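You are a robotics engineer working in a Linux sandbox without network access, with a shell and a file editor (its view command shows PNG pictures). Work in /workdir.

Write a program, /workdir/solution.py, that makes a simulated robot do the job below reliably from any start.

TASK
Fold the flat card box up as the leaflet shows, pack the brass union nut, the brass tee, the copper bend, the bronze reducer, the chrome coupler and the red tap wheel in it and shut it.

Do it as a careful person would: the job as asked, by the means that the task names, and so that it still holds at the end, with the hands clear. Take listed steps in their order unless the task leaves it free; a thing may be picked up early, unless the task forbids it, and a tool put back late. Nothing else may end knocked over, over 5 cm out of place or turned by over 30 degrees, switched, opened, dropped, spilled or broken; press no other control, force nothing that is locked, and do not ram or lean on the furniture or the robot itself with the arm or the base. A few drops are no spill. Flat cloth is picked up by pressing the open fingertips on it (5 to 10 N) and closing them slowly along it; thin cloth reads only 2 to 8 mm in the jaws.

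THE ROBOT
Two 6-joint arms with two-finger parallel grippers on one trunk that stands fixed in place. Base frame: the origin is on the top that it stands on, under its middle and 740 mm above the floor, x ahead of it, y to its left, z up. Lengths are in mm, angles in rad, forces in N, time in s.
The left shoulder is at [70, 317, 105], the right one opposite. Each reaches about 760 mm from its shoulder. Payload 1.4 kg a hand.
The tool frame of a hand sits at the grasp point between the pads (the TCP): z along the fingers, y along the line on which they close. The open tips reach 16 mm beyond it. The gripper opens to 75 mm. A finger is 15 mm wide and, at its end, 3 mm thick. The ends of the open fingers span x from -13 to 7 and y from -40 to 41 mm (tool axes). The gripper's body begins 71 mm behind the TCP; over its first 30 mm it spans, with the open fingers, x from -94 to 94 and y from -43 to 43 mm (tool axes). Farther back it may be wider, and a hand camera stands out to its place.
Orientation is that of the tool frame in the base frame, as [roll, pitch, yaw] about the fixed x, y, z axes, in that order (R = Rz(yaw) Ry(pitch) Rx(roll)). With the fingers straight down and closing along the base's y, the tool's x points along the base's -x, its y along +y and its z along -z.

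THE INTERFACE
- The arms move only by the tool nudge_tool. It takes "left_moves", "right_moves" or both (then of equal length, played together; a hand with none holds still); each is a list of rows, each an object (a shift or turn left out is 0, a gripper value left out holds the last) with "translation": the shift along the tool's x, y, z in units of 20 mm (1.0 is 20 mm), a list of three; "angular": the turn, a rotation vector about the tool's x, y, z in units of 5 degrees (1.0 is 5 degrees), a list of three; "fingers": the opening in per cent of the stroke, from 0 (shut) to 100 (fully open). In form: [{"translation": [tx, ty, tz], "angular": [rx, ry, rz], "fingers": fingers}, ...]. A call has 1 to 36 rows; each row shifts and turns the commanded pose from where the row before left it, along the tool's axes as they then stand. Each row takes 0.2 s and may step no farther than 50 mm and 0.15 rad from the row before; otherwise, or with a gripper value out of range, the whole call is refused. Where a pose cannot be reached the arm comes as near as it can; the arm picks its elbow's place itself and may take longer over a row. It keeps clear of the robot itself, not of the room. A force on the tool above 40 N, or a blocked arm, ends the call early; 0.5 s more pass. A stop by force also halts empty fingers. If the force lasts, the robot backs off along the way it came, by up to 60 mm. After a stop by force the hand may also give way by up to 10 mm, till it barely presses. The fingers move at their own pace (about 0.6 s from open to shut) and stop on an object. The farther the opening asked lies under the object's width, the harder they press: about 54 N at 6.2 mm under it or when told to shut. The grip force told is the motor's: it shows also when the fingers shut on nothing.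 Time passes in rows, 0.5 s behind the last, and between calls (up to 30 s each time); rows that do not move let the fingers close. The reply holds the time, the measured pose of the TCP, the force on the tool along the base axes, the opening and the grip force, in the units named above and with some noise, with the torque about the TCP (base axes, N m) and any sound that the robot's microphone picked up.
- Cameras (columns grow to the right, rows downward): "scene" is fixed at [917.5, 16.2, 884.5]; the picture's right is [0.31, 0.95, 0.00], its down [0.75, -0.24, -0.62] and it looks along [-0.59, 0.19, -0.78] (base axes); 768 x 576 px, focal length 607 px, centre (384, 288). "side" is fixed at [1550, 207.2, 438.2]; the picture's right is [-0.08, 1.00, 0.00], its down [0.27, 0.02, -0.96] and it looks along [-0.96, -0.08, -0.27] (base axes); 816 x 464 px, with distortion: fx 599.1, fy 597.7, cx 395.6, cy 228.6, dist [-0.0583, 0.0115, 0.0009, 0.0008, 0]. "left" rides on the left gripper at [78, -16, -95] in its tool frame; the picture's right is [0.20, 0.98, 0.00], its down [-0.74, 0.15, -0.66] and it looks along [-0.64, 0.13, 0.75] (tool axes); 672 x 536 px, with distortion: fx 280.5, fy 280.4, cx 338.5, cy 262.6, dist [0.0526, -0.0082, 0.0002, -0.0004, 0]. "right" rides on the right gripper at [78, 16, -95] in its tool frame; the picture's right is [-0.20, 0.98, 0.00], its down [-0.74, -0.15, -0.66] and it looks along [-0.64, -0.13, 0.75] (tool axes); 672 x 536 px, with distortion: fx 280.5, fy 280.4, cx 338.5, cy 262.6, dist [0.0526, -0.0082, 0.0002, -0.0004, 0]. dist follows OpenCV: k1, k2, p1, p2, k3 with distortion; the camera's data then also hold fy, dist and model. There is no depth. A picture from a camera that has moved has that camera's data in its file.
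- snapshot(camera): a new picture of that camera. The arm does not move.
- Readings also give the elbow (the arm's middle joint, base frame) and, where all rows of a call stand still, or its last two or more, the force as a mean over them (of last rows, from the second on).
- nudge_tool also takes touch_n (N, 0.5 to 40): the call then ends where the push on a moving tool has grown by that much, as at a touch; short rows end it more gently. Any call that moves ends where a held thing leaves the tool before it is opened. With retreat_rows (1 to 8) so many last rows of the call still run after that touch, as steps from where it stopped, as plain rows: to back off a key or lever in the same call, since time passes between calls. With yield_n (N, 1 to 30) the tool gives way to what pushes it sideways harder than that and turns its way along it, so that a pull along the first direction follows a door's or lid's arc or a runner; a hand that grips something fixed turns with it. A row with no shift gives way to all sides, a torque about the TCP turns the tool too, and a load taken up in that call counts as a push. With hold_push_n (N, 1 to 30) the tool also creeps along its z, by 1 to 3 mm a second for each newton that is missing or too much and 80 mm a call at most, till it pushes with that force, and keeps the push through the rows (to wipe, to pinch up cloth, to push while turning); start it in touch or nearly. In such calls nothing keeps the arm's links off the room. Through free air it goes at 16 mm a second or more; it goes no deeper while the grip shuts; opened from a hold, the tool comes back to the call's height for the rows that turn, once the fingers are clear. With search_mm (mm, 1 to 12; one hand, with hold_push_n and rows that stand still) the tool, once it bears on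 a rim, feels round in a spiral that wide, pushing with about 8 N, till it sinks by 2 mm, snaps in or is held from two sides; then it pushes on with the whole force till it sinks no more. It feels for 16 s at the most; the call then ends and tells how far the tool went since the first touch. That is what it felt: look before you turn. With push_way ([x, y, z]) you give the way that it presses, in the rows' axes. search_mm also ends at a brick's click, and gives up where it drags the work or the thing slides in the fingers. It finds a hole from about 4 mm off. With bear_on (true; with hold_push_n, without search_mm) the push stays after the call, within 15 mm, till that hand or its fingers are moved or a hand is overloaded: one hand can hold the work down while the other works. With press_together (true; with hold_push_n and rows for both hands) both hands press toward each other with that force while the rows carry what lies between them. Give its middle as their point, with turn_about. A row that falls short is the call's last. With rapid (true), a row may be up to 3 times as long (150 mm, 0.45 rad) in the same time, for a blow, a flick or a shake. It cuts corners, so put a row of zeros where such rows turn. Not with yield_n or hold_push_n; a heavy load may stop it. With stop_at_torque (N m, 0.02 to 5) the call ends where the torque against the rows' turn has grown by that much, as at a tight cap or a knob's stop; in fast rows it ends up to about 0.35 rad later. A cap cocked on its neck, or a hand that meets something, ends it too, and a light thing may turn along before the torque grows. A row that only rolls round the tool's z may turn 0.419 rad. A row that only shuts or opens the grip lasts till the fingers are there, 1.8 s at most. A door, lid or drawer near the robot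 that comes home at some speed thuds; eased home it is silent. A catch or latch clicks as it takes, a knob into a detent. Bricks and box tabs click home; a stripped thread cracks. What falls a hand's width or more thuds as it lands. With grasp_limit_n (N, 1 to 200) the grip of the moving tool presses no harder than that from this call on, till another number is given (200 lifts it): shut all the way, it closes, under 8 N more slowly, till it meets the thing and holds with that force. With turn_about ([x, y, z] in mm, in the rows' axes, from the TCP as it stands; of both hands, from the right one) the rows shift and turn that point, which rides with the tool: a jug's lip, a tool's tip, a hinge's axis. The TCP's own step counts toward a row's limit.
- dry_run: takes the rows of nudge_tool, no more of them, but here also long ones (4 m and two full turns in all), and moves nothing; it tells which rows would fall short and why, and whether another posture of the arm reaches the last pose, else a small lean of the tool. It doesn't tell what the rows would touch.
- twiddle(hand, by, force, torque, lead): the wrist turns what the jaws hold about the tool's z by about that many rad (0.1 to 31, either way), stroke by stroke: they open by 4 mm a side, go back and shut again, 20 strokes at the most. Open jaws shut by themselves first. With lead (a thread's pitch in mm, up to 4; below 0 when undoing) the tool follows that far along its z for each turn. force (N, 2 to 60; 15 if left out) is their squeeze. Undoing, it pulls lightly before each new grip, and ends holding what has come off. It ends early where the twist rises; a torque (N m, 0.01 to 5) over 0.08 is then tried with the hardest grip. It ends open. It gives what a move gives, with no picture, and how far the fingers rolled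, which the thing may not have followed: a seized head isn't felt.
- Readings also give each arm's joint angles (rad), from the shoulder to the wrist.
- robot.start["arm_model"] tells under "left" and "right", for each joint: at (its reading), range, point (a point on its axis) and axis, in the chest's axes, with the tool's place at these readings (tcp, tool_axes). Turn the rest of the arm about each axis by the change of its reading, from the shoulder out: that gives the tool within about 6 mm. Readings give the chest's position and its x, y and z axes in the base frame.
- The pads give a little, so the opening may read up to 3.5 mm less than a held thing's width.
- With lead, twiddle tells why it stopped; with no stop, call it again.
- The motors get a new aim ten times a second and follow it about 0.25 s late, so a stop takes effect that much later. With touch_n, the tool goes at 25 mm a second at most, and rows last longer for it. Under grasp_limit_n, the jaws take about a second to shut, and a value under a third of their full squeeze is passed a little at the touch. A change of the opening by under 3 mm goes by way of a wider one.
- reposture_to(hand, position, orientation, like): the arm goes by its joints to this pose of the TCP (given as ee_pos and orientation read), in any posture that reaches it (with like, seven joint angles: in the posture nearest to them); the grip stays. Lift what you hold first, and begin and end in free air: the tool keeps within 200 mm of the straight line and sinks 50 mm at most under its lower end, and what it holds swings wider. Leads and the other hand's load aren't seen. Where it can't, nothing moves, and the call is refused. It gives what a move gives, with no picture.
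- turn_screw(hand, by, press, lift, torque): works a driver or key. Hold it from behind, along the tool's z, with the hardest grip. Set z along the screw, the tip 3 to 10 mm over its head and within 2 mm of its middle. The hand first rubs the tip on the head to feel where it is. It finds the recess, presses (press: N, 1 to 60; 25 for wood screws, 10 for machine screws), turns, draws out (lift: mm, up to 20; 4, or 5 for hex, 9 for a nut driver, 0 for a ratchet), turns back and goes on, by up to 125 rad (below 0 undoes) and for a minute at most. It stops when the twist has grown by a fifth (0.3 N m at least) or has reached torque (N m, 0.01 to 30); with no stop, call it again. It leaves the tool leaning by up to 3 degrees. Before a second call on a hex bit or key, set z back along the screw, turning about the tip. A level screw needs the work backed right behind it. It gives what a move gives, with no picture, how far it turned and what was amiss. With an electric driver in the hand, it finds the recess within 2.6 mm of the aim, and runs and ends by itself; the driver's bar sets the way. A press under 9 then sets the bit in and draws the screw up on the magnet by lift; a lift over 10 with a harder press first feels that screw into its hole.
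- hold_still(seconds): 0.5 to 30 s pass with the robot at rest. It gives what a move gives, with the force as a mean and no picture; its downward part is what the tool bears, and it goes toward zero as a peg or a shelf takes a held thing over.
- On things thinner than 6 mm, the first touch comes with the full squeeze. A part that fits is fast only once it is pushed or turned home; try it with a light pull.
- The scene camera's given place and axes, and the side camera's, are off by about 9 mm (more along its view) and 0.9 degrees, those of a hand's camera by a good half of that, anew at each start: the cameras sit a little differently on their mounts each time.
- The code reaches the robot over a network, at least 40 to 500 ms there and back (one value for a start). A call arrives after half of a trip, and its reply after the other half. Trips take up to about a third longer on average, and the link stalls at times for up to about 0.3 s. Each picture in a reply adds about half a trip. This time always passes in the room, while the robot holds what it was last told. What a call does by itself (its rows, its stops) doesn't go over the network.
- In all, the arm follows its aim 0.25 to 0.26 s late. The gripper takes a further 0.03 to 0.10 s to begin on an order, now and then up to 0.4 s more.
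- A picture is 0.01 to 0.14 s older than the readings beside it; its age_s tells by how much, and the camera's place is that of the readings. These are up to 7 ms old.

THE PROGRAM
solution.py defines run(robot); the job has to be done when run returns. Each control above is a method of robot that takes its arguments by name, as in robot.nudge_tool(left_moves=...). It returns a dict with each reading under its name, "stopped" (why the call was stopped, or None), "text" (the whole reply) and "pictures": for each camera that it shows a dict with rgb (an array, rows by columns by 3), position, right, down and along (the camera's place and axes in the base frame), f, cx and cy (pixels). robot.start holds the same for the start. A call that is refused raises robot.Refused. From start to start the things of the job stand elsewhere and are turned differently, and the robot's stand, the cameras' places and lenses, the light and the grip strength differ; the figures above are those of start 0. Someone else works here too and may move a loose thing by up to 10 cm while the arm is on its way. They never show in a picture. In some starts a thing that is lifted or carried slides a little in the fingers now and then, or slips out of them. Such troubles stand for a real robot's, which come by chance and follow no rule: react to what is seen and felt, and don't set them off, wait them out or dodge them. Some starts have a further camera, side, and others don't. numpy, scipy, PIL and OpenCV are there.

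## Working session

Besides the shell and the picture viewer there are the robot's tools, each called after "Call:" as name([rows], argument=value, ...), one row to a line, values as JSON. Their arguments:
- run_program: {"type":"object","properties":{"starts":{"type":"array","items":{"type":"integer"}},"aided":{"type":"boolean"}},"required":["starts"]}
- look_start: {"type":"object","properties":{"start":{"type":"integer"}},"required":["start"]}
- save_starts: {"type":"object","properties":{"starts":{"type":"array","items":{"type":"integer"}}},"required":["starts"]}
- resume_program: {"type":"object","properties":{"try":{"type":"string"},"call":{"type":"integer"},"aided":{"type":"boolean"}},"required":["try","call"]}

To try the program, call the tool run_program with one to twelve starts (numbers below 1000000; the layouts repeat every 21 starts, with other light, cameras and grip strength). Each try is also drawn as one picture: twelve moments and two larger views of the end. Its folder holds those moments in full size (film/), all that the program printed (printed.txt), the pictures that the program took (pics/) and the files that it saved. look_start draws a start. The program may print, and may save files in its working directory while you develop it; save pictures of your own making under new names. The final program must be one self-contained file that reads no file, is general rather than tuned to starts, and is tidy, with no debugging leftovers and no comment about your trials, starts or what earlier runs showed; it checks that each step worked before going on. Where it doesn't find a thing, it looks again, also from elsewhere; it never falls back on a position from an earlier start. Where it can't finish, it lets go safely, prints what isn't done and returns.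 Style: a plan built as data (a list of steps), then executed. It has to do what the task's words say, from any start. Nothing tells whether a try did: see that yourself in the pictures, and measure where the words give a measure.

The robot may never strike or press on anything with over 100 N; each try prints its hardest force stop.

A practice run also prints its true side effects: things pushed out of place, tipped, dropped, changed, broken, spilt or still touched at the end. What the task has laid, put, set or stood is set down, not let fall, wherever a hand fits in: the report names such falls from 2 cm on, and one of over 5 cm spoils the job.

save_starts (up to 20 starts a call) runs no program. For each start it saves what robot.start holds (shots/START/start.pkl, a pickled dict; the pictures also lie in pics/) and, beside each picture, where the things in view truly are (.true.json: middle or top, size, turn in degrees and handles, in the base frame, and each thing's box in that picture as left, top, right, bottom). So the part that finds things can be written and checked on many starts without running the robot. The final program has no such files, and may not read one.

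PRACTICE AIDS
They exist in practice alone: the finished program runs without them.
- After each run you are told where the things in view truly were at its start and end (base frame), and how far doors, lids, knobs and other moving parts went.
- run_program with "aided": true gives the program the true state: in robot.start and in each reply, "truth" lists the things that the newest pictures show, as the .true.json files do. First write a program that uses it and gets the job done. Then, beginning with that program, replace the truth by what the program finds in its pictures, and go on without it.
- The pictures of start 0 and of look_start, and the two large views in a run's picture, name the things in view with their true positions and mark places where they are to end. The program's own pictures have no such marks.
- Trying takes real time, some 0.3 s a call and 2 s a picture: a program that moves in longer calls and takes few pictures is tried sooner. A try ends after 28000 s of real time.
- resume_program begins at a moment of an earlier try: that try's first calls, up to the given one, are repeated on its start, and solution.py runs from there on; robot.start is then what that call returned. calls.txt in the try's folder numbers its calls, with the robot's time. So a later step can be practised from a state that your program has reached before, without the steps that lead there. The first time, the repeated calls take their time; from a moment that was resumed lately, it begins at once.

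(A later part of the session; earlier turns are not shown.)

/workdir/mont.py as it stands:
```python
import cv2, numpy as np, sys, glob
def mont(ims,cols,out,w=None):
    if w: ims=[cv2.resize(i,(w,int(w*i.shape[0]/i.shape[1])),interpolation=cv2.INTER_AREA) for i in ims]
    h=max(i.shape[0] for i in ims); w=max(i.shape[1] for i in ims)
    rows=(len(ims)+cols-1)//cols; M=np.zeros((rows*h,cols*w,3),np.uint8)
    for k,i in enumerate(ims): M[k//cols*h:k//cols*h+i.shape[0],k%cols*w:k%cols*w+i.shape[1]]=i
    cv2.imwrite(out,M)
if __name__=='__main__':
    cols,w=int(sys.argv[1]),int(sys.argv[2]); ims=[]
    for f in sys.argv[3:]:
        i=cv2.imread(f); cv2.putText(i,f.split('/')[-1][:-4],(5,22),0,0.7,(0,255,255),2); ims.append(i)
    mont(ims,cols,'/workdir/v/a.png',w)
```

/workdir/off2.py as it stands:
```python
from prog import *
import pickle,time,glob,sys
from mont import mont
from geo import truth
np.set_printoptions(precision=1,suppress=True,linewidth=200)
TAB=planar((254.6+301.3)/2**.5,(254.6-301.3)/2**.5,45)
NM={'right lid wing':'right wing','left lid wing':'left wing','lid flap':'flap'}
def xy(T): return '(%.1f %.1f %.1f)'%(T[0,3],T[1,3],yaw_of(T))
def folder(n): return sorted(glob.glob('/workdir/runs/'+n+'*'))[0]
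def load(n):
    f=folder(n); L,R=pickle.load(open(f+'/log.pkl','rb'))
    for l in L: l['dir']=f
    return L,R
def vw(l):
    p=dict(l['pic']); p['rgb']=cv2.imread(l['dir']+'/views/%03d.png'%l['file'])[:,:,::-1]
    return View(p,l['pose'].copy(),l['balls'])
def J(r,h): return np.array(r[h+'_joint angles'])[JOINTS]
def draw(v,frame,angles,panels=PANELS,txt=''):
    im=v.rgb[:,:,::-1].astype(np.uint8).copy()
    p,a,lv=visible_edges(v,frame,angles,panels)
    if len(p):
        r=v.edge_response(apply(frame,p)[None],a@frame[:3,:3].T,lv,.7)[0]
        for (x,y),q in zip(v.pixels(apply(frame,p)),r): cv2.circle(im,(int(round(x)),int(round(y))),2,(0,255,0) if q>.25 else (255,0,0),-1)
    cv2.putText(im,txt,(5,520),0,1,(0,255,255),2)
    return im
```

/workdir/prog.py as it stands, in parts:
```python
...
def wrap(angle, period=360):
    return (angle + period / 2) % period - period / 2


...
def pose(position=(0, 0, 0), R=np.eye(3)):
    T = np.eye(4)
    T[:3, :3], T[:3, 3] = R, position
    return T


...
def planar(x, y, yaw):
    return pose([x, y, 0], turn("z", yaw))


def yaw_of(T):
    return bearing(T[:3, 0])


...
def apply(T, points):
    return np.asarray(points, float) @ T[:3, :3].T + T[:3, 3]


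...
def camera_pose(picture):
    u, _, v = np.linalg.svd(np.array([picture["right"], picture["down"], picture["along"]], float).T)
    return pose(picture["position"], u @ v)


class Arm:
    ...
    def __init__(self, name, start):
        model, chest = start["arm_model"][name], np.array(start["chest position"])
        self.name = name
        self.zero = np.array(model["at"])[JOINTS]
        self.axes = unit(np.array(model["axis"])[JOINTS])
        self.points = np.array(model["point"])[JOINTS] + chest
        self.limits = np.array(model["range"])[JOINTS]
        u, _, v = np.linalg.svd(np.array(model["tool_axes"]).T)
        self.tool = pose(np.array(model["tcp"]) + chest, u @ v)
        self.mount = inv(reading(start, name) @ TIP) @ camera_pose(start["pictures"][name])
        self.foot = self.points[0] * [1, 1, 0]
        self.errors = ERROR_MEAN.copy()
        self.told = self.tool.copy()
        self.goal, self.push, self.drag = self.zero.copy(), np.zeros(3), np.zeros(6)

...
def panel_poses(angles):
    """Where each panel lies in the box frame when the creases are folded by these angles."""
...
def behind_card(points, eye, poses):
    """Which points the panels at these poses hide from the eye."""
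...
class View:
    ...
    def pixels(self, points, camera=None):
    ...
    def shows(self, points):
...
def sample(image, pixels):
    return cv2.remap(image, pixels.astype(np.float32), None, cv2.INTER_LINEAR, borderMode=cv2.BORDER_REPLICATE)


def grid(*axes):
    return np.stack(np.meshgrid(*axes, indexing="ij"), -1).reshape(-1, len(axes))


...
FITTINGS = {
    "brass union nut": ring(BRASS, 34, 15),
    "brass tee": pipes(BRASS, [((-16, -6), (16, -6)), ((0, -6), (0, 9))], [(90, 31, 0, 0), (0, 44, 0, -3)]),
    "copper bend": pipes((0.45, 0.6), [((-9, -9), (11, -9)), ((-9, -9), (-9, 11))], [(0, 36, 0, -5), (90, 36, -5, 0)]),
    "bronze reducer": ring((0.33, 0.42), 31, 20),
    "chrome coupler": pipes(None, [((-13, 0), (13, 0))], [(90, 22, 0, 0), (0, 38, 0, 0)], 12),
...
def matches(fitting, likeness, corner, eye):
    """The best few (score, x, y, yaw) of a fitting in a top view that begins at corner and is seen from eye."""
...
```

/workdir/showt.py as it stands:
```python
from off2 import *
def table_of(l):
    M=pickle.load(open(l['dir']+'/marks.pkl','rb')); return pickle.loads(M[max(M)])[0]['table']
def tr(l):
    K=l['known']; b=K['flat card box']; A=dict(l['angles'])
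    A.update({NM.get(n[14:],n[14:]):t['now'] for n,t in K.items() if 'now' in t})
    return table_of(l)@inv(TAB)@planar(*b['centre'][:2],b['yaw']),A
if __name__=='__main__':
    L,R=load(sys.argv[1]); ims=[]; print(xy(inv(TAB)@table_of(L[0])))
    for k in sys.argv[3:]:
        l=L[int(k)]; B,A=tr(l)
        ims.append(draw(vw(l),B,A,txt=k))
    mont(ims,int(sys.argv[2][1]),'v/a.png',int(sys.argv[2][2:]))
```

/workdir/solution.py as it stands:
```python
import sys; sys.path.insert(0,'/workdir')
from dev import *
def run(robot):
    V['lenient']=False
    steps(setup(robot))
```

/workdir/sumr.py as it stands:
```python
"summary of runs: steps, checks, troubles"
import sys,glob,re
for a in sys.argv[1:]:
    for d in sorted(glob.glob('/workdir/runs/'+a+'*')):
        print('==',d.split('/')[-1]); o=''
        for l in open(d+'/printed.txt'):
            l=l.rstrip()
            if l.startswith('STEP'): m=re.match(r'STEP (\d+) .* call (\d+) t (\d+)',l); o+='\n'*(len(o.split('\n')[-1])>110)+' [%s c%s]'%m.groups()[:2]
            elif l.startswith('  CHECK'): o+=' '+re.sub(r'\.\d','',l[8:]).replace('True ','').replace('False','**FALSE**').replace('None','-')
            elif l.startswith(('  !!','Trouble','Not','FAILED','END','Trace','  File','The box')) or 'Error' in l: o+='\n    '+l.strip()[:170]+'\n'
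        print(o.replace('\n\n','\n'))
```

```bash
cd /workdir; cp prog.py solution.py; cp prog.py prog_079.py; python3 sumr.py 079 | cut -c1-230
```

```text
== 079_start1
 [0 c0] [1 c32] [2 c53] [3 c93] ls 78/77 [4 c112] rs 80/77 [5 c133] rs 72/68 rbe 96/97 [6 c152] rs 78/75 rfe 82/83
 [7 c168] rs 80/77 [8 c172] ls 66/62 lbe 96/98 [9 c196] ls 72/69 lfe 80/81 [10 c212] ls 80/77 [11 c216] fw 48/47
 [12 c225]
    !! 232 stopped in row 13 (right hand): the held thing left the tool; the commanded pose is now the measured one
 fw 42/- wt 52/- [13 c241] [14 c253]
    !! 263 heard: click, click
 fw 90/- [15 c267] bw 40/- [16 c286] bw 34/- rw 82/79 [17 c296] bw 30/- lw 76/78 [18 c310] bw 14/- f 56/52 [19 c323] bw 6/- rw 94/94
 [20 c331] bw 6/- lw 92/93 [21 c339] bw 26/- [22 c348] [23 c371] [24 c388] [25 c403] [26 c422]
    Trouble in the step 'pack the chrome coupler': the chrome coupler does not stay in one place.
    Trouble in the step 'pack the chrome coupler': the chrome coupler does not stay in one place.
    Trouble in the step 'pack the chrome coupler': the chrome coupler does not stay in one place.
    Trouble in the step 'pack the chrome coupler': the chrome coupler does not stay in one place.
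    FAILED
    END 27 call 527 t 899 real 1547

== 079_start13
 [0 c0] [1 c32] [2 c53] [3 c93] ls 80/77 [4 c112] rs 80/77 [5 c133] rs 72/69 rbe 94/96 [6 c152] rs 70/71 rfe 80/80
 [7 c168] rs 82/77 [8 c172] ls 66/63 lbe 98/97 [9 c196] ls 70/69 lfe 80/80 [10 c212] ls 80/78 [11 c216] fw 50/47
 [12 c225]
    !! 232 stopped in row 4 (right hand): the held thing left the tool; the commanded pose is now the measured one
    !! 233 stopped (right hand): the held thing left the tool; the commanded pose is now the measured one
 fw 46/- wt 54/- [13 c243] [14 c260]
    !! 270 heard: click, click
 fw 88/- [15 c274] bw 40/- [16 c293] bw 34/- rw 78/79 [17 c303] bw 32/- lw 78/79 [18 c317] bw 16/- f 58/52 [19 c330] bw 6/- rw 94/94
 [20 c338] bw 6/- lw 92/93 [21 c346] bw 28/- [22 c355] [23 c374] [24 c389] [25 c404] [26 c419] [27 c436] [28 c451]
 [29 c453] bw 80/90 lid 62/51 f 35/52 [30 c477] **FALSE** bw 90/90 lid 83/83 f 38/47
    Not yet done: tuck the flap in.
 bw 90/86 lid 83/87 f 96/90 [31 c495] bw 89/87 lid 92/95 f 88/82 [32 c501]
    END 33 call 503 t 842 real 1476

== 079_start17
 [0 c0] [1 c32] [2 c46] [3 c86] ls 82/80 [4 c105] rs 80/77 [5 c126] rs 68/65 rbe 94/97 [6 c145] rs 74/72 rfe 82/81
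 [7 c161] rs 80/76 [8 c165] ls 66/64 lbe 96/97 [9 c189] ls 72/69 lfe 82/82 [10 c205] ls 78/75 [11 c209] fw 50/47
 [12 c218] fw 38/- wt 46/- [13 c230] [14 c242]
    !! 246 heard: click, click
 fw 88/- [15 c256] bw 40/- [16 c275] bw 34/- rw 78/79 [17 c285] bw 32/- lw 76/78 [18 c299] bw 16/- f 58/52 [19 c312] bw 6/- rw 94/94
 [20 c320] bw 8/- lw 94/94 [21 c328] bw 28/- [22 c337] [23 c356] [24 c371] [25 c386] [26 c401] [27 c416] [28 c431]
 [29 c433] bw 90/90 lid 54/51 f 55/52 [30 c457] **FALSE** bw 90/90 lid 83/85 f 38/36
    Not yet done: tuck the flap in.
 bw 90/86 lid 83/88 f 96/89 [31 c475] bw 89/87 lid 92/95 f 88/82 [32 c481]
    END 33 call 483 t 850 real 1490

== 079_start2
 [0 c0] [1 c32] [2 c46] [3 c86] ls 82/80 [4 c105] rs 80/77 [5 c126] rs 70/67 rbe 94/97 [6 c145] rs 76/72 rfe 80/80
 [7 c161] rs 78/74 [8 c165] ls 70/67 lbe 96/97 [9 c189] ls 72/69 lfe 82/83 [10 c205] ls 80/77 [11 c209] fw 50/47
 [12 c218]
    !! 227 stopped in row 1 (right hand): the held thing left the tool; the commanded pose is now the measured one
 fw 44/- wt 56/- [13 c236] [14 c248]
    !! 258 heard: click, click
 fw 86/- [15 c262] bw 40/- [16 c281] bw 34/- rw 78/79 [17 c291] bw 30/- lw 78/78 [18 c305] bw 14/- f 58/52 [19 c318] bw 6/- rw 92/95
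 [20 c326] bw 6/- lw 92/92 [21 c334] bw 26/- [22 c343] [23 c362] [24 c377] [25 c392] [26 c407] [27 c424] [28 c439]
 [29 c441] bw 90/90 lid 54/53 f 55/52 [30 c465] bw 89/89 lid 92/87 f 88/92 [31 c474] bw 89/87 lid 92/95 f 88/84
 [32 c480]
    END 33 call 482 t 804 real 1412

== 079_start5
 [0 c0] [1 c32] [2 c46] [3 c86] ls 80/77 [4 c105] rs 80/76 [5 c126] rs 66/63 rbe 96/96 [6 c145] rs 74/74 rfe 84/83
 [7 c161] rs 80/77 [8 c165] ls 66/64 lbe 96/97 [9 c189] ls 72/68 lfe 80/81 [10 c205] ls 78/75 [11 c209] fw 50/47
 [12 c218]
    !! 225 stopped in row 14 (right hand): the held thing left the tool; the commanded pose is now the measured one
 fw 44/- wt 52/- [13 c236] [14 c253]
    !! 263 heard: click, click
 fw 90/- [15 c267] bw 40/- [16 c286] bw 32/- rw 84/79 [17 c296] bw 32/- lw 78/79 [18 c309] bw 20/- f 58/52 [19 c322] bw 8/- rw 92/94
 [20 c330] bw 8/- lw 92/92 [21 c338] bw 28/- [22 c347] [23 c366] [24 c381] [25 c396] [26 c411] [27 c428] [28 c443]
 [29 c445] bw 90/90 lid 54/53 f 55/52 [30 c469] bw 89/88 lid 92/89 f 88/89 [31 c478] bw 89/87 lid 92/95 f 88/84
 [32 c484]
    END 33 call 486 t 816 real 1437

== 079_start8
 [0 c0] [1 c32] [2 c53] [3 c93] ls 78/77 [4 c112] rs 80/77 [5 c133] rs 74/70 rbe 94/96 [6 c152] rs 70/70 rfe 82/80
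 [7 c168] rs 80/78 [8 c172] ls 66/63 lbe 96/98 [9 c196] ls 70/69 lfe 82/82 [10 c212] ls 80/76 [11 c216] fw 48/47
 [12 c225]
    !! 232 stopped in row 14 (right hand): the held thing left the tool; the commanded pose is now the measured one
 **FALSE** fw 42/- wt 50/-
    Not yet done: fold the wall's top over.
    !! 247 stopped in row 10 (right hand): the held thing left the tool; the commanded pose is now the measured one
 fw 46/- wt 52/- [13 c260] [14 c277]
    !! 287 heard: click, click
 fw 86/- [15 c291] bw 40/- [16 c310] bw 32/- rw 78/79 [17 c320] bw 32/- lw 78/79 [18 c333] bw 18/- f 58/53 [19 c346] bw 8/- rw 94/94
 [20 c354] bw 6/- lw 92/94 [21 c362] bw 28/- [22 c371] [23 c390] [24 c405] [25 c420] [26 c435] [27 c453] [28 c468]
 [29 c470] bw 90/90 lid 54/52 f 55/53 [30 c494] bw 89/88 lid 92/91 f 88/88 [31 c503] bw 89/88 lid 92/94 f 88/84
 [32 c509]
    END 33 call 511 t 885 real 1514
```

View /workdir/runs/079_start13/film.png

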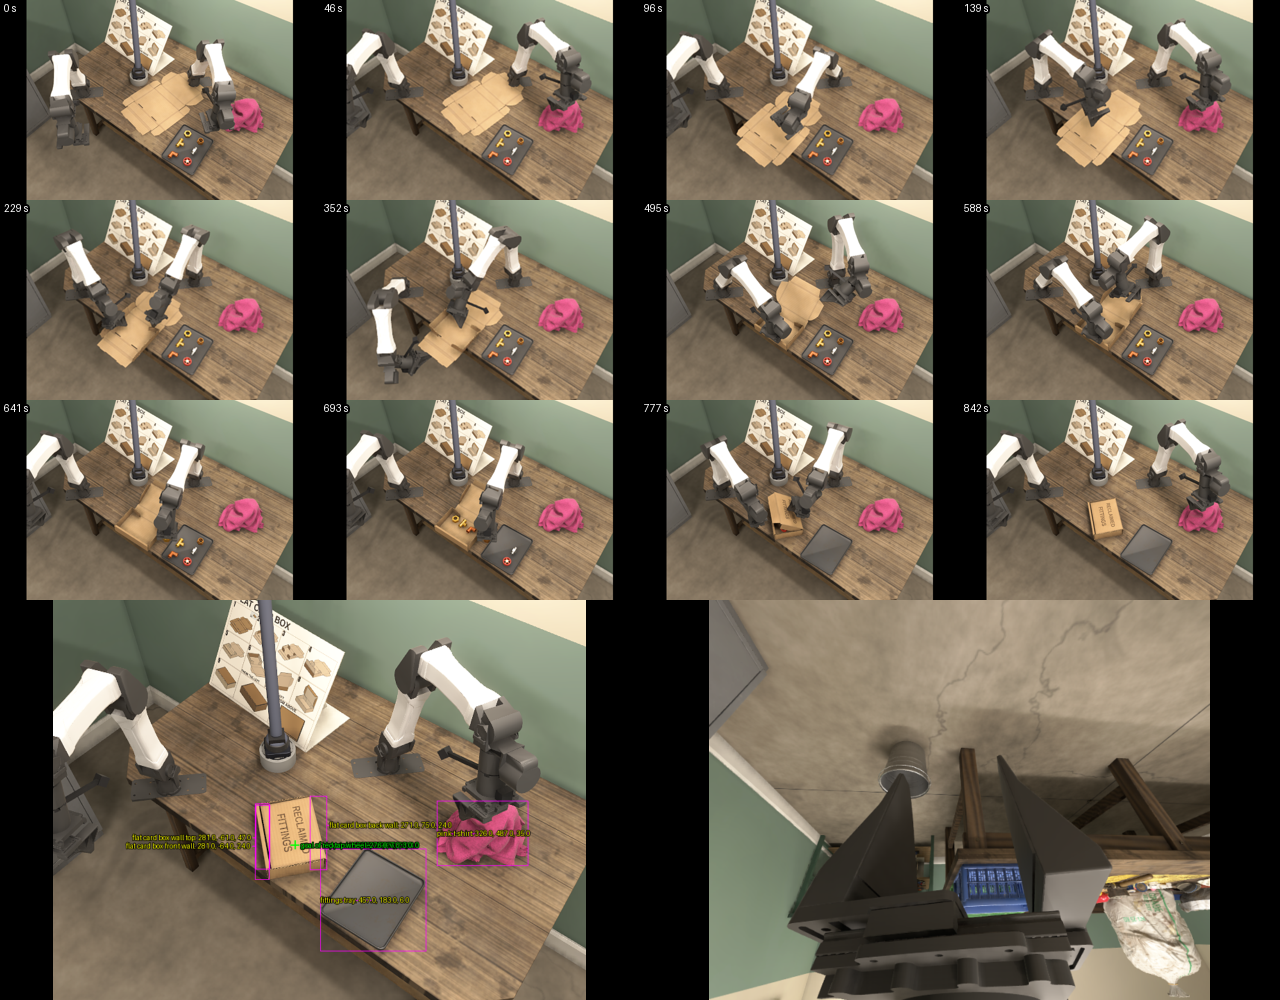

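```bash
cd /workdir; cat f7.py | head -60; grep -n -A8 "^STEP 26" runs/079_start1/printed.txt | cut -c1-170; python3 mont.py 2 672 runs/079_start1/views/{137,139}.png
```

```text
from showt import *
import itertools,prog
D=pickle.load(open('v/sv.pkl','rb')); S=[]
for s,(v,B,T,ok) in D.items():
    t=T['chrome coupler']; c=np.array(t['centre']); S.append((v,c,t['yaw'],TAB))
for a in '1 6 16 21'.split():
    l=load('068')[0][int(a)]; C=table_of(l)@inv(TAB); t=l['truth']['chrome coupler']; S.append((vw(l),apply(C,t['centre']),t['yaw']+yaw_of(C),table_of(l)))
X=[]
for v,c,yaw,tab in S:
    ax=[np.arange(-135,135,PIXEL)]*2; sp=grid(*ax,[12.5])+[*c[:2],0]
    seen=(v.shows(sp)&(apply(inv(tab),sp)[:,1]>5)).reshape(180,180); X.append((sample(v.rgb,v.pixels(sp).reshape(180,180,2)),seen,c,yaw,v.pose[:3,3]))
def ramp(value, low, high): return np.float32(np.clip((value - low) / (high - low), 0, 1))
def blurred(image, mm): return cv2.GaussianBlur(image, (0, 0), mm / PIXEL)
def lk(rgb,seen,hp,eb,e0,b0,gb):
    red, green, blue = np.log(rgb + 8).transpose(2, 0, 1); warmth = red - blue
    wood = np.clip(np.percentile(warmth[seen], 70), 0.36, 0.65); grey = ramp(warmth - wood, -0.13, -0.27)
    share = blurred(grey, 27); tray = blurred(grey * green, 27) / (share + 1e-6)
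    glints = ramp(blurred(grey * abs(green - blurred(green, hp)), eb), e0, 3*e0) * ramp(blurred(green, 3) - tray, b0, b0+.3)
    lone = ramp(share, 0.26, 0.18) * ramp(green - np.median(green[seen]), -0.8, -0.3)
    return seen * grey * np.maximum(glints * ramp(blurred(grey, gb), 0.75, 0.92), lone)
from multiprocessing import Pool
def ev(p):
    hp,eb,e0,b0,gb,rad,ln=p; F=Fitting(None,np.linspace([-ln,0,0],[ln,0,0],6),rad,[1,2]); E=[]
    for rgb,seen,c,yaw,eye in X:
        ms=list(matches(F,lk(rgb,seen,hp,eb,e0,b0,gb),np.array([c[0]-135,c[1]-135,12.5]),eye))
        tr=max([m for m in ms if math.dist(m[1:3],c[:2])<20] or [(0,0,0,0)]); fa=max([m[0] for m in ms if math.dist(m[1:3],c[:2])>=20]+[0])
        E.append((tr[0],fa,min(math.dist(tr[1:3],c[:2]),20),abs(wrap(tr[3]-yaw,180))))
    E=np.array(E); return p,E
if __name__=='__main__':
    cv2.setNumThreads(1)
    P=list(itertools.product([1.5,2.5],[2.5],[.015,.03],[-.2,-.45,-.8],[6],[9,12],[13]))
    for p,E in Pool(2).imap(ev,P):
        a,b=E[:20],E[20:]
        print(p,'scene true %.2f/%.2f false %.2f/%.2f err %.1f/%.0f yaw %.0f/%.0f'%(np.median(a[:,0]),a[:,0].min(),np.median(a[:,1]),a[:,1].max(),a[:,2].mean(),a[:,2].max(),a[:,3].mean(),a[:,3].max()),'| hand true %.2f false %.2f err %s yaw %s'%(b[:,0].min(),b[:,1].max(),b[:,2].round(),b[:,3].round()))
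267:STEP 26 pack the chrome coupler call 422 t 756 real 1299
268-     grasp_for chrome coupler way 0 w38 head -71 pitch 30 at [508.  57.] 0.1s
269-   view 93 l true (-48.8 51.7 -1.0) lfe
270-     find_fittings wheel 0.49 e(9 14) 0.6s
271-   view 94 s true (-48.8 51.7 -1.0) lfe
272-     find_fittings nut 0.72 e(11 4), tee 0.66 e(4 9 2), bend 0.75 e(9 -2 3), reducer 0.64 e(8 6), wheel 0.91 e(8 -9) 0.9s
273-   view 95 l true (-48.8 51.7 -1.0) wt=
274-     find_box (-59.3 54.0 -0.8) q0.26 0.1s
275-     find_box (-59.4 53.9 -0.7) q0.25 0.1s
```

View /workdir/v/a.png

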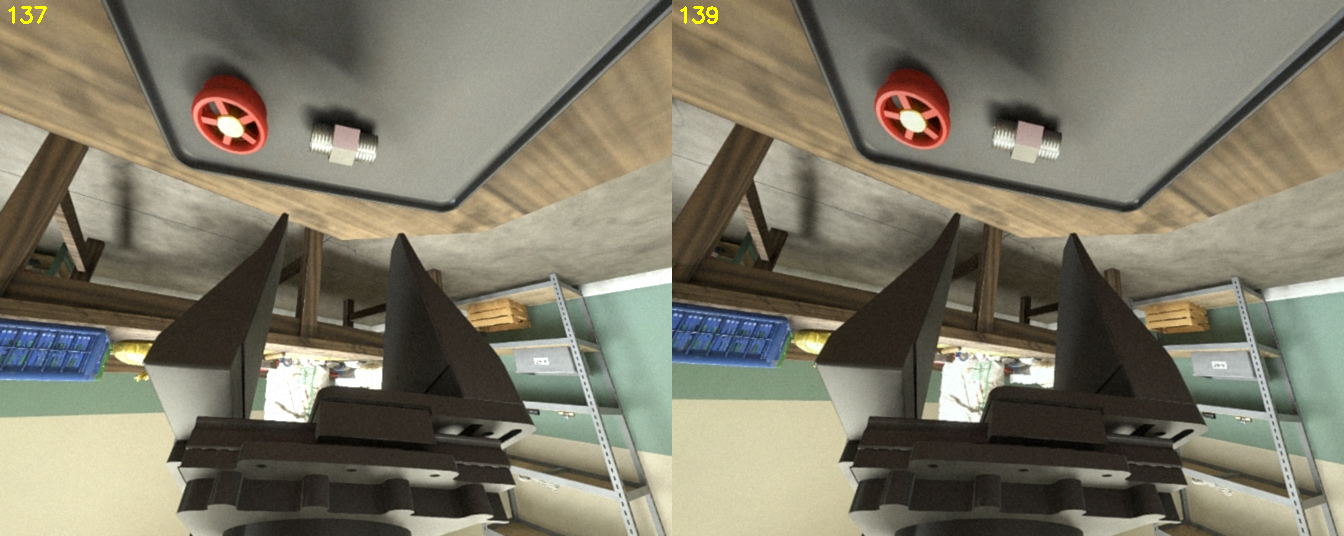

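```bash
cd /workdir; cat showt.py | head -50; cat > f8.py <<'E'
"dataset of top views round the coupler -> v/chrome.pkl"
from showt import *
import glob
X=[]
def cardw(v,B):
    p=apply(B,grid(np.arange(-80,81,8),np.arange(-50,51,8),[3])); ok=v.shows(p)
    return np.median(sample(v.warmth,v.pixels(p)[None])[0][ok]) if ok.sum()>30 else None
def add(tag,v,c,yaw,tab,box,angles,cw,inbox):
    ax=[np.arange(-135,135,PIXEL)]*2; sp=grid(*ax,[12.5])+[*c[:2],0]
    seen=v.shows(sp)&(apply(inv(tab),sp)[:,1]>5)&~behind_card(apply(inv(box),sp),apply(inv(box),v.pose[:3,3]),panel_poses(angles))
    if inbox: seen&=(abs(apply(inv(box),sp)[:,:2])<[96,66]).all(1)
    seen=seen.reshape(180,180)
    if seen[84:96,84:96].mean()>0.9: X.append(dict(tag=tag,rgb=sample(v.rgb,v.pixels(sp).reshape(180,180,2)).astype(np.float16),seen=seen,c=c,yaw=yaw,eye=v.pose[:3,3],cw=cw,inbox=inbox))
for s,(v,B,T,ok) in pickle.load(open('v/sv.pkl','rb')).items():
    t=T['chrome coupler']; add('s%s'%s,v,np.array(t['centre']),t['yaw'],TAB,B,{},cardw(v,B),False)
for d in sorted(sum([glob.glob('runs/%s*'%r) for r in sys.argv[1:]],[])):
    run=d[5:]; L=load(run)[0]; CW={}; last=None
    for l in L:
        if l['step'] in(0,1,2):
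            w=cardw(vw(l),l['box'])
            if w: CW.setdefault(l['cam'],[]).append(w)
        if l['step'] and 22<=l['step']<=28 and 'chrome coupler' in l['truth']:
            t=l['truth']['chrome coupler']; tab=table_of(l); C=tab@inv(TAB); c=apply(C,t['centre'])
            if c[2]>20 or (run=='079_start1' and l['file']>112): continue
            add('%s %s%d'%(run,l['cam'][0],l['file']),vw(l),c,t['yaw']+yaw_of(C),tab,l['box'],l['angles'],np.median(CW[l['cam']]),(abs(apply(inv(l['box']),c)[:2])<[96,66]).all())
    print(run,{k:np.round([min(w),np.median(w),max(w)],2).tolist() for k,w in CW.items()})
pickle.dump(X,open('v/chrome.pkl','wb')); print(len(X))
E
python3 f8.py 079
```

```text
from off2 import *
def table_of(l):
    M=pickle.load(open(l['dir']+'/marks.pkl','rb')); return pickle.loads(M[max(M)])[0]['table']
def tr(l):
    K=l['known']; b=K['flat card box']; A=dict(l['angles'])
    A.update({NM.get(n[14:],n[14:]):t['now'] for n,t in K.items() if 'now' in t})
    return table_of(l)@inv(TAB)@planar(*b['centre'][:2],b['yaw']),A
if __name__=='__main__':
    L,R=load(sys.argv[1]); ims=[]; print(xy(inv(TAB)@table_of(L[0])))
    for k in sys.argv[3:]:
        l=L[int(k)]; B,A=tr(l)
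        ims.append(draw(vw(l),B,A,txt=k))
    mont(ims,int(sys.argv[2][1]),'v/a.png',int(sys.argv[2][2:]))
079_start1 {'scene': [0.4099999964237213, 0.46000000834465027, 0.5099999904632568], 'left': [0.4300000071525574, 0.47999998927116394, 0.5199999809265137], 'right': [0.47999998927116394, 0.49000000953674316, 0.550000011920929]}
079_start13 {'scene': [0.49000000953674316, 0.5, 0.5099999904632568], 'left': [0.3799999952316284, 0.5400000214576721, 0.5600000023841858], 'right': [0.4000000059604645, 0.5099999904632568, 0.5600000023841858]}
079_start17 {'scene': [0.36000001430511475, 0.38999998569488525, 0.41999998688697815], 'left': [0.15000000596046448, 0.23999999463558197, 0.4300000071525574], 'right': [0.36000001430511475, 0.38999998569488525, 0.4699999988079071]}
079_start2 {'scene': [0.5299999713897705, 0.5799999833106995, 0.6299999952316284], 'left': [0.6499999761581421, 0.6600000262260437, 0.6899999976158142], 'right': [0.5400000214576721, 0.5400000214576721, 0.5600000023841858]}
079_start5 {'scene': [0.5099999904632568, 0.5400000214576721, 0.5799999833106995], 'left': [0.46000000834465027, 0.5, 0.5299999713897705], 'right': [0.5600000023841858, 0.5799999833106995, 0.6000000238418579]}
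079_start8 {'scene': [0.3499999940395355, 0.4300000071525574, 0.5], 'left': [0.5, 0.5099999904632568, 0.550000011920929], 'right': [0.49000000953674316, 0.5199999809265137, 0.5600000023841858]}
136
```

```bash
cd /workdir; cat > f9.py <<'E'
from showt import *
import prog,importlib
X=pickle.load(open('v/chrome.pkl','rb')); F=FITTINGS['chrome coupler']
def ev(x,lk=looks_like,F=F):
    c=x['c']; m=lk(np.float32(x['rgb']),x['seen'],None); ms=list(matches(F,m,np.array([c[0]-135,c[1]-135,12.5]),x['eye']))
    tr=max([k for k in ms if math.dist(k[1:3],c[:2])<24] or [(0,0,0,0)]); fa=max([k[0] for k in ms if math.dist(k[1:3],c[:2])>=24]+[0])
    return m,(tr[0],fa,min(math.dist(tr[1:3],c[:2]),24),abs(wrap(tr[3]-x['yaw'],180)))
def sheet(X,lk,sel,F=F):
    ims=[]
    for x in X:
        m,e=ev(x,lk,F)
        if sel(x,e):
            a=(np.float32(x['rgb'])*(0.4+0.6*x['seen'][...,None]))[30:150,30:150,::-1].astype(np.uint8); b=np.repeat((m*255).astype(np.uint8)[30:150,30:150,None],3,2)
            i=cv2.resize(np.hstack([a,b]),None,fx=1.25,fy=1.25); cv2.putText(i,x['tag'][9:] or x['tag'],(2,12),0,0.45,(0,255,255),1); cv2.putText(i,'%.2f %.2f %.0f %.0f'%e,(152,12),0,0.45,(0,255,255),1); ims.append(i)
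    print(len(ims),'of',len(X))
    if ims: mont(ims[:48],6,'v/a.png')
if __name__=='__main__': sheet(X,looks_like,lambda x,e:e[0]<0.45 or e[1]>e[0]-0.1)
E
python3 f9.py
```

```text
53 of 136
```

View /workdir/v/a.png

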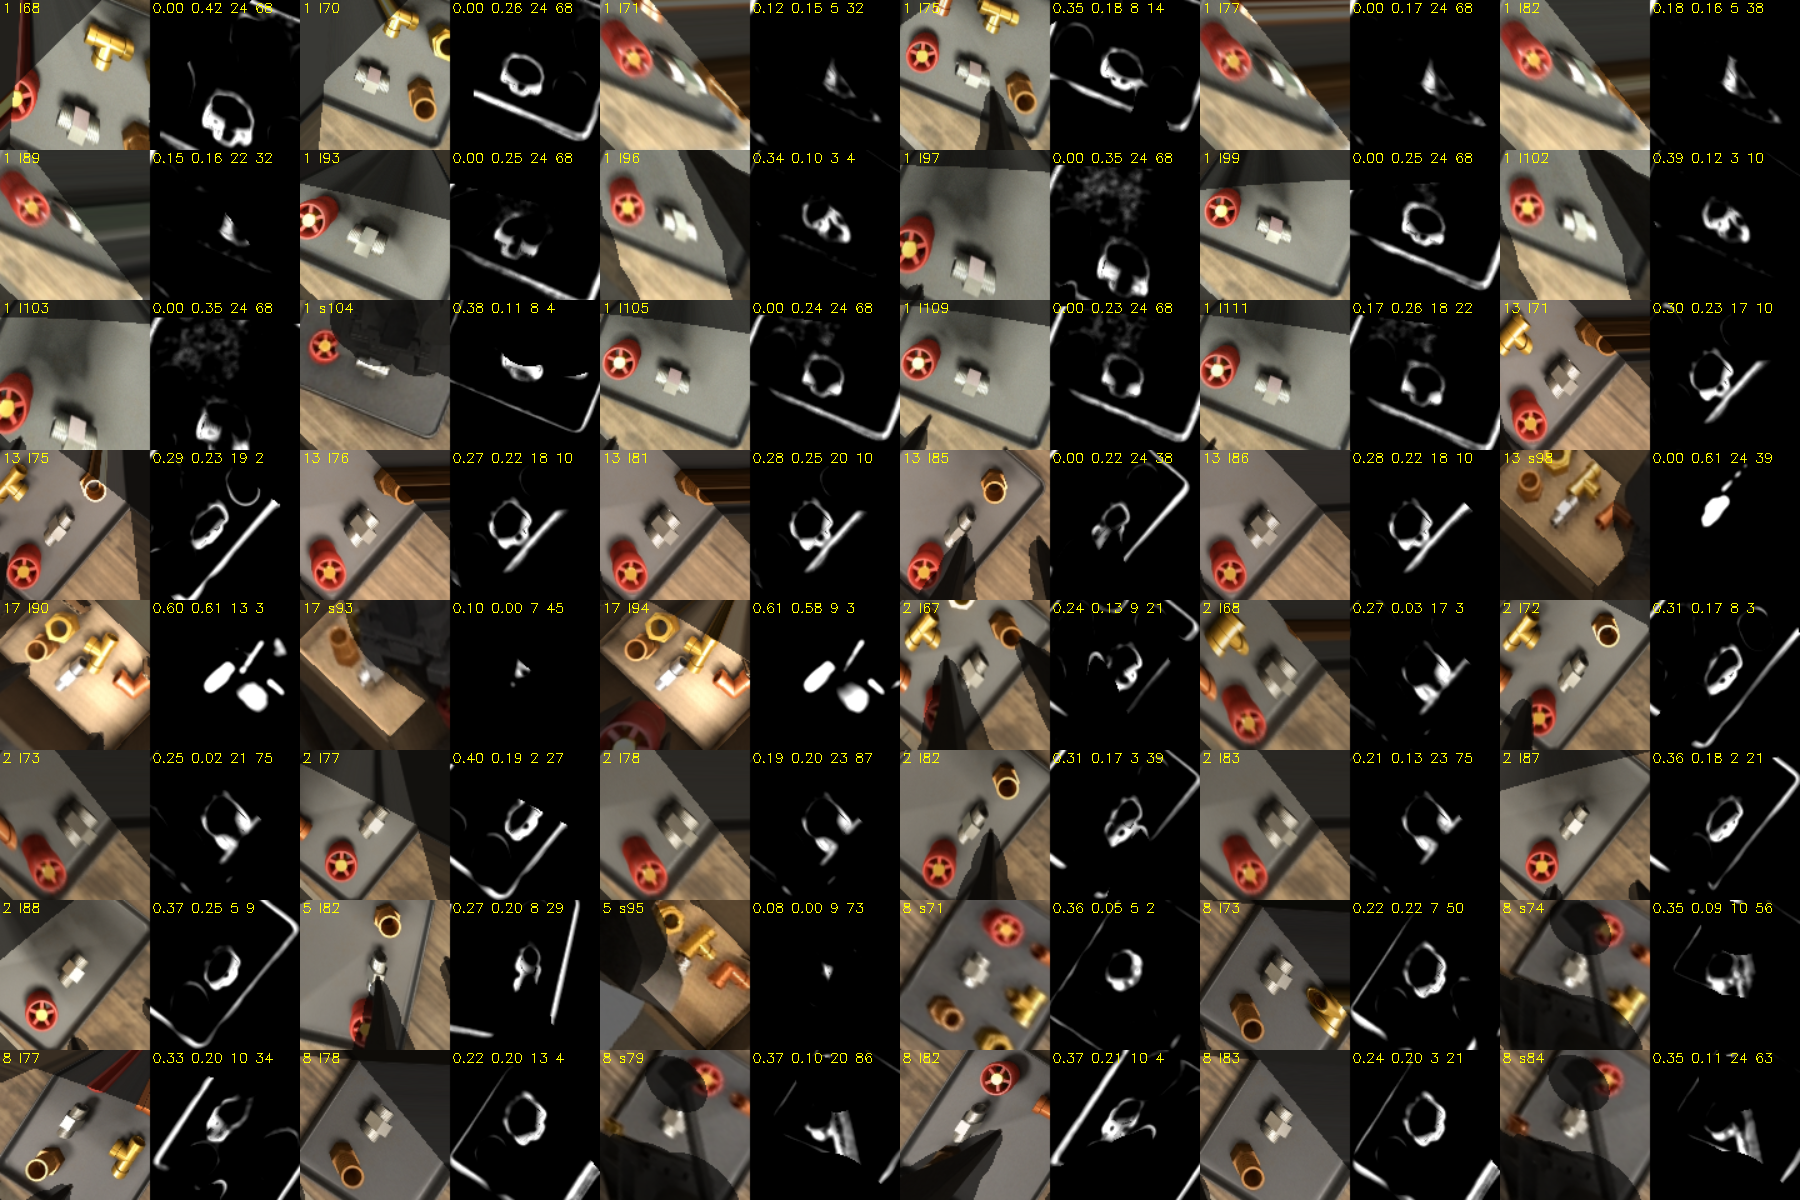

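```bash
cd /workdir; cat > f10.py <<'E'
from f9 import *
import itertools
X=[x for x in X if (x['eye'][2]-12)/norm(x['eye']-x['c'])>0.62 and (x['seen'][78:102,78:102].mean()>0.97)]
def ramp(value, low, high): return np.float32(np.clip((value - low) / (high - low), 0, 1))
def blurred(image, mm): return cv2.GaussianBlur(image, (0, 0), mm / PIXEL)
P0=dict(e0=.015,e1=.04,hp=1.5,eb=2.5,c0=.65,c1=.95,cb=3,cn=.25,d0=-.7,d1=-.35,db=2,w0=.12,w1=.28,b0=.15,b1=.45,rad=11,ln=12,med=41,wd0=-.9,wd1=-.5)
def mk(p):
  def lk(rgb,seen,h=None):
    red,green,blue=np.log(rgb+8).transpose(2,0,1); warmth=red-blue
    ground=np.log(cv2.medianBlur(np.uint8(rgb),int(p['med'])|1)+np.float32(8))
    lighter,cooler=blurred(green,p['db'])-ground[...,1],ground[...,0]-ground[...,2]-warmth
    plain=ramp(blurred(ramp(warmth,p['c0'],p['c1'])*ramp(cooler,-.1,-.25),p['cb']),p['cn'],0)
    energy=blurred(abs(green-blurred(green,p['hp'])),p['eb'])
    glints=np.maximum(ramp(energy,p['e0'],p['e1'])*ramp(lighter,p['d0'],p['d1']),ramp(lighter,p['b0'],p['b1']))
    tray=ramp(ground[...,0]-ground[...,2],0.42,0.3)
    cool=ramp(blurred(cooler,2),p['w0'],p['w1'])*ramp(lighter,p['wd0'],p['wd1'])
    return seen*np.maximum(plain*glints*tray*ramp(cooler,-.3,-.2),cool)
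  return lk,Fitting(None,np.linspace([-p['ln'],0,0],[p['ln'],0,0],6),p['rad'],[1,2])
def score(p):
    lk,F=mk(p); E=np.array([ev(x,lk,F)[1] for x in X])
    return (np.minimum(E[:,0]-np.maximum(E[:,1],0.2),0.3)-0.004*np.minimum(E[:,3],30)-0.01*E[:,2]).mean(),E
def rep(E): return 'true %.2f/%.2f/%.2f false %.2f/%.2f/%.2f err %.1f/%.0f yaw %.0f/%.0f bad %d'%(np.median(E[:,0]),np.percentile(E[:,0],10),E[:,0].min(),np.median(E[:,1]),np.percentile(E[:,1],90),E[:,1].max(),E[:,2].mean(),np.percentile(E[:,2],90),E[:,3].mean(),np.percentile(E[:,3],90),((E[:,0]<.35)|(E[:,0]<E[:,1])).sum())
if __name__=='__main__':
    import time; t=time.time(); s,E=score(P0); print(len(X),s,rep(E),time.time()-t)
    lk,F=mk(P0); sheet(X,lk,lambda x,e:e[0]<0.5 or e[1]>e[0]-0.15,F)
E
python3 f10.py
```

```text
101 0.08013168654845118 true 0.77/0.53/0.00 false 0.50/0.57/0.86 err 9.2/21 yaw 11/22 bad 7 14.533860683441162
15 of 101
```

View /workdir/v/a.png

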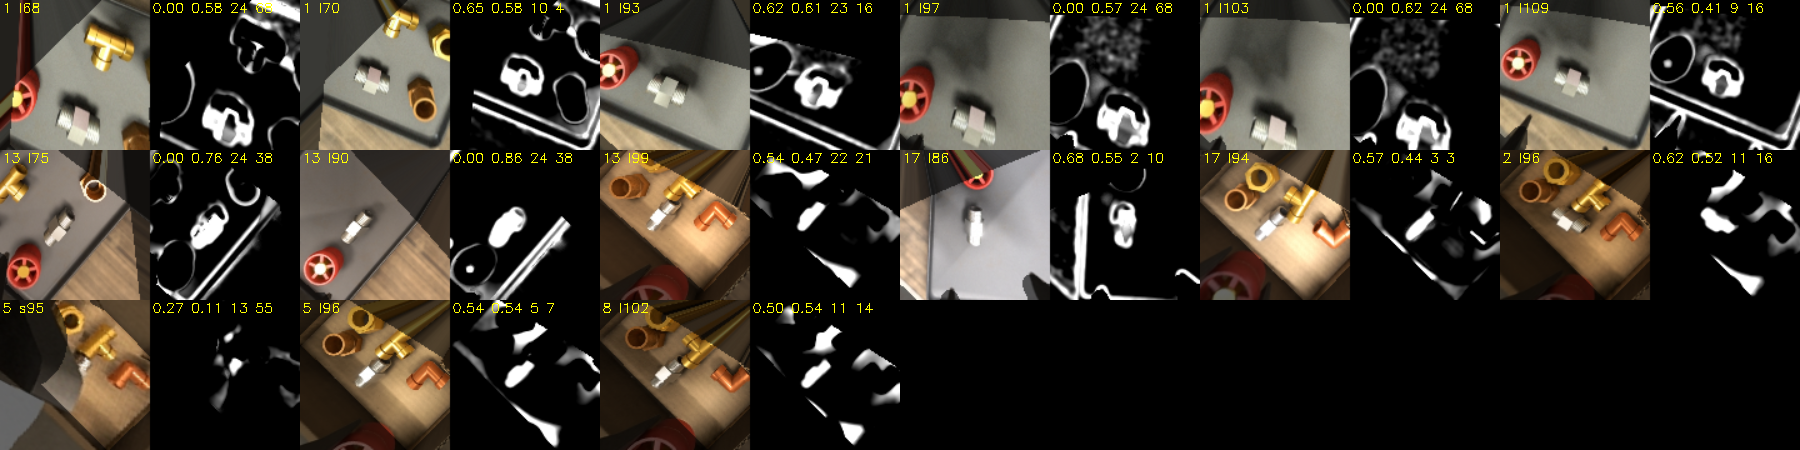

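```bash
cd /workdir; python3 - <<'E'
from showt import *
L,R=load('079_start1')
for k in (66,67,68,69,70,93,96,97,99,103):
    l=L[k]; p=l['pic']; print(k,l['cam'],l['call'],l['pose'][:3,3],np.array(p['position']),l['pose'][:3,2],np.array(p['along']),p.get('age_s'),np.array(l['r']['left_joint angles']),l['r']['left_ee_pos'])
E
python3 mont.py 2 672 runs/079_start1/views/{068,097}.png
```

```text
66 scene 348 [895.7 148.3 959.2] [902.6 138.8 964.8] [-0.5 -0.  -0.8] [-0.5 -0.  -0.9] 0.017 [-0.1 -0.4  0.   2.3  1.1  0.9  0.7] [228.5, 183.9, 146.1]
67 scene 352 [895.7 148.3 959.2] [902.6 138.8 964.8] [-0.5 -0.  -0.8] [-0.5 -0.  -0.9] 0.043 [-0.1 -0.4  0.   2.3  1.1  0.9  0.7] [229.1, 184.7, 146.6]
68 left 354 [465.  376.5 169.9] [478.4 375.  162.8] [ 0.7  0.5 -0.5] [ 0.7  0.6 -0.4] 0.042 [-0.3  0.9  0.   0.5  1.3  1.6  0.3] [564.5, 443.4, 101.6]
69 left 356 [509.6 402.2 139.3] [525.8 401.5 136.3] [ 0.7  0.6 -0.3] [ 0.8  0.6 -0.2] 0.032 [-0.3  1.   0.   0.5  1.   1.7  0.2] [620.2, 476.1, 106.7]
70 left 358 [472.8 378.6 154.6] [487.1 376.7 147.9] [ 0.7  0.6 -0.5] [ 0.7  0.6 -0.4] 0.035 [-0.3  1.   0.   0.6  1.2  1.7  0.3] [573.9, 446.3, 92.0]
93 left 424 [510.3 413.9 125.5] [527.3 408.6 123.1] [ 0.9 -0.3 -0.3] [ 0.9 -0.3 -0.2] 0.038 [-0.2  1.   0.   0.5  1.   1.3 -0.6] [645.5, 372.3, 103.6]
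96 left 429 [323.9 230.5 197.2] [338.1 226.4 190.9] [ 0.8  0.3 -0.6] [ 0.8  0.3 -0.5] 0.044 [0.1 0.3 0.  1.5 1.1 1.6 0.3] [436.5, 263.7, 126.4]
97 left 431 [474.  368.4 152.4] [489.6 363.7 147.1] [ 0.9 -0.1 -0.4] [ 0.9 -0.1 -0.4] 0.041 [-0.1  0.9  0.   0.6  1.1  1.4 -0.3] [604.0, 352.1, 99.9]
99 left 435 [490.3 364.3 141. ] [505.7 359.9 136.6] [ 0.9  0.  -0.4] [ 1.   0.  -0.3] 0.042 [-0.1  1.   0.   0.5  1.1  1.5 -0.2] [623.5, 359.7, 97.9]
103 left 442 [475.9 367.7 153. ] [490.8 363.6 147.7] [ 0.9 -0.1 -0.4] [ 0.9 -0.1 -0.4] 0.018 [-0.1  0.9  0.   0.6  1.2  1.4 -0.3] [605.4, 353.9, 101.2]
```

View /workdir/v/a.png

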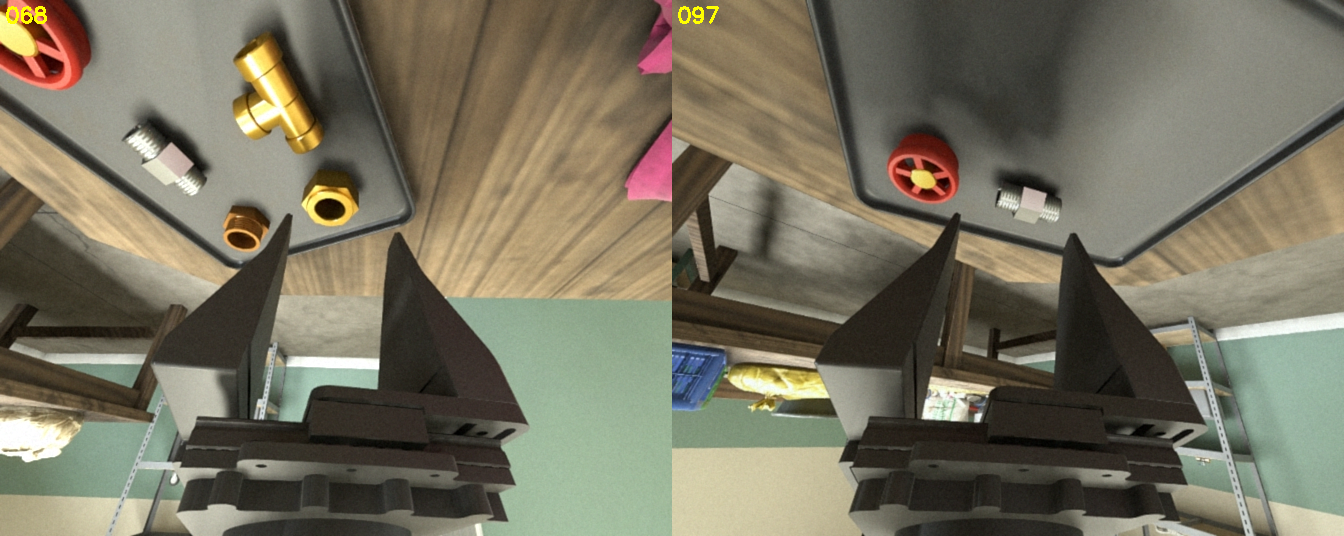

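```bash
cd /workdir; python3 - <<'E'
from showt import *
L,R=load('079_start1'); ims=[]
for k in (68,69,70,93,97,99):
    l=L[k]; v=vw(l); b=l['known']['flat card box']; C=l['box']@inv(planar(*b['centre'][:2],b['yaw']))
    im=v.rgb[:300,:,::-1].astype(np.uint8).copy()
    for n,t in l['known'].items():
        if n in FITTINGS:
            p=v.pixels(apply(C,[t['centre']]))[0]; cv2.circle(im,(int(p[0]),int(p[1])),5,(0,255,0),-1)
            p=v.pixels(np.array([t['centre']]),camera_pose(l['pic']))[0]; cv2.circle(im,(int(p[0]),int(p[1])),4,(255,255,0),-1)
    cv2.putText(im,str(k),(5,22),0,0.7,(0,255,255),2); ims.append(im)
    r=[r for r in R if r['call']<=l['call'] and r['h']=='left'][-1]; print(k,r['at'][:3,3],r['aim'][:3,3],r['err'],r['F'],np.array(l['r']['left_joint angles']).round(2).tolist())
mont(ims,3,'v/a.png',600)
print(pickle.load(open('shots/1/start.pkl','rb'))['arm_model']['left']['range'])
E
```

```text
68 [509.9 159.3  83. ] [507.1 159.7  79.4] [-0.1  0.3 -1.2  0.3  0.   0.1] [-4.7  2.9 -1.8] [-0.28, 0.95, 0.0, 0.54, 1.27, 1.64, 0.26]
69 [575.7 142.   84.9] [575.  142.9  79.4] [ 0.1  0.3 -1.6  0.9  0.2  0.1] [-2.   0.7  1.4] [-0.28, 0.98, 0.0, 0.53, 1.0, 1.7, 0.22]
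70 [519.  155.2  73.1] [519.7 156.6  79.4] [ 0.1  1.7 -1.9  1.2 -0.2  0.2] [ 5.5 -3.   0.6] [-0.27, 0.96, 0.0, 0.55, 1.22, 1.66, 0.25]Traceback (most recent call last):
  File "<stdin>", line 8, in <module>
cv2.error: OpenCV(4.12.0) :-1: error: (-5:Bad argument) in function 'circle'
> Overload resolution failed:
>  - Can't parse 'center'. Sequence item with index 0 has a wrong type
>  - Can't parse 'center'. Sequence item with index 0 has a wrong type
```

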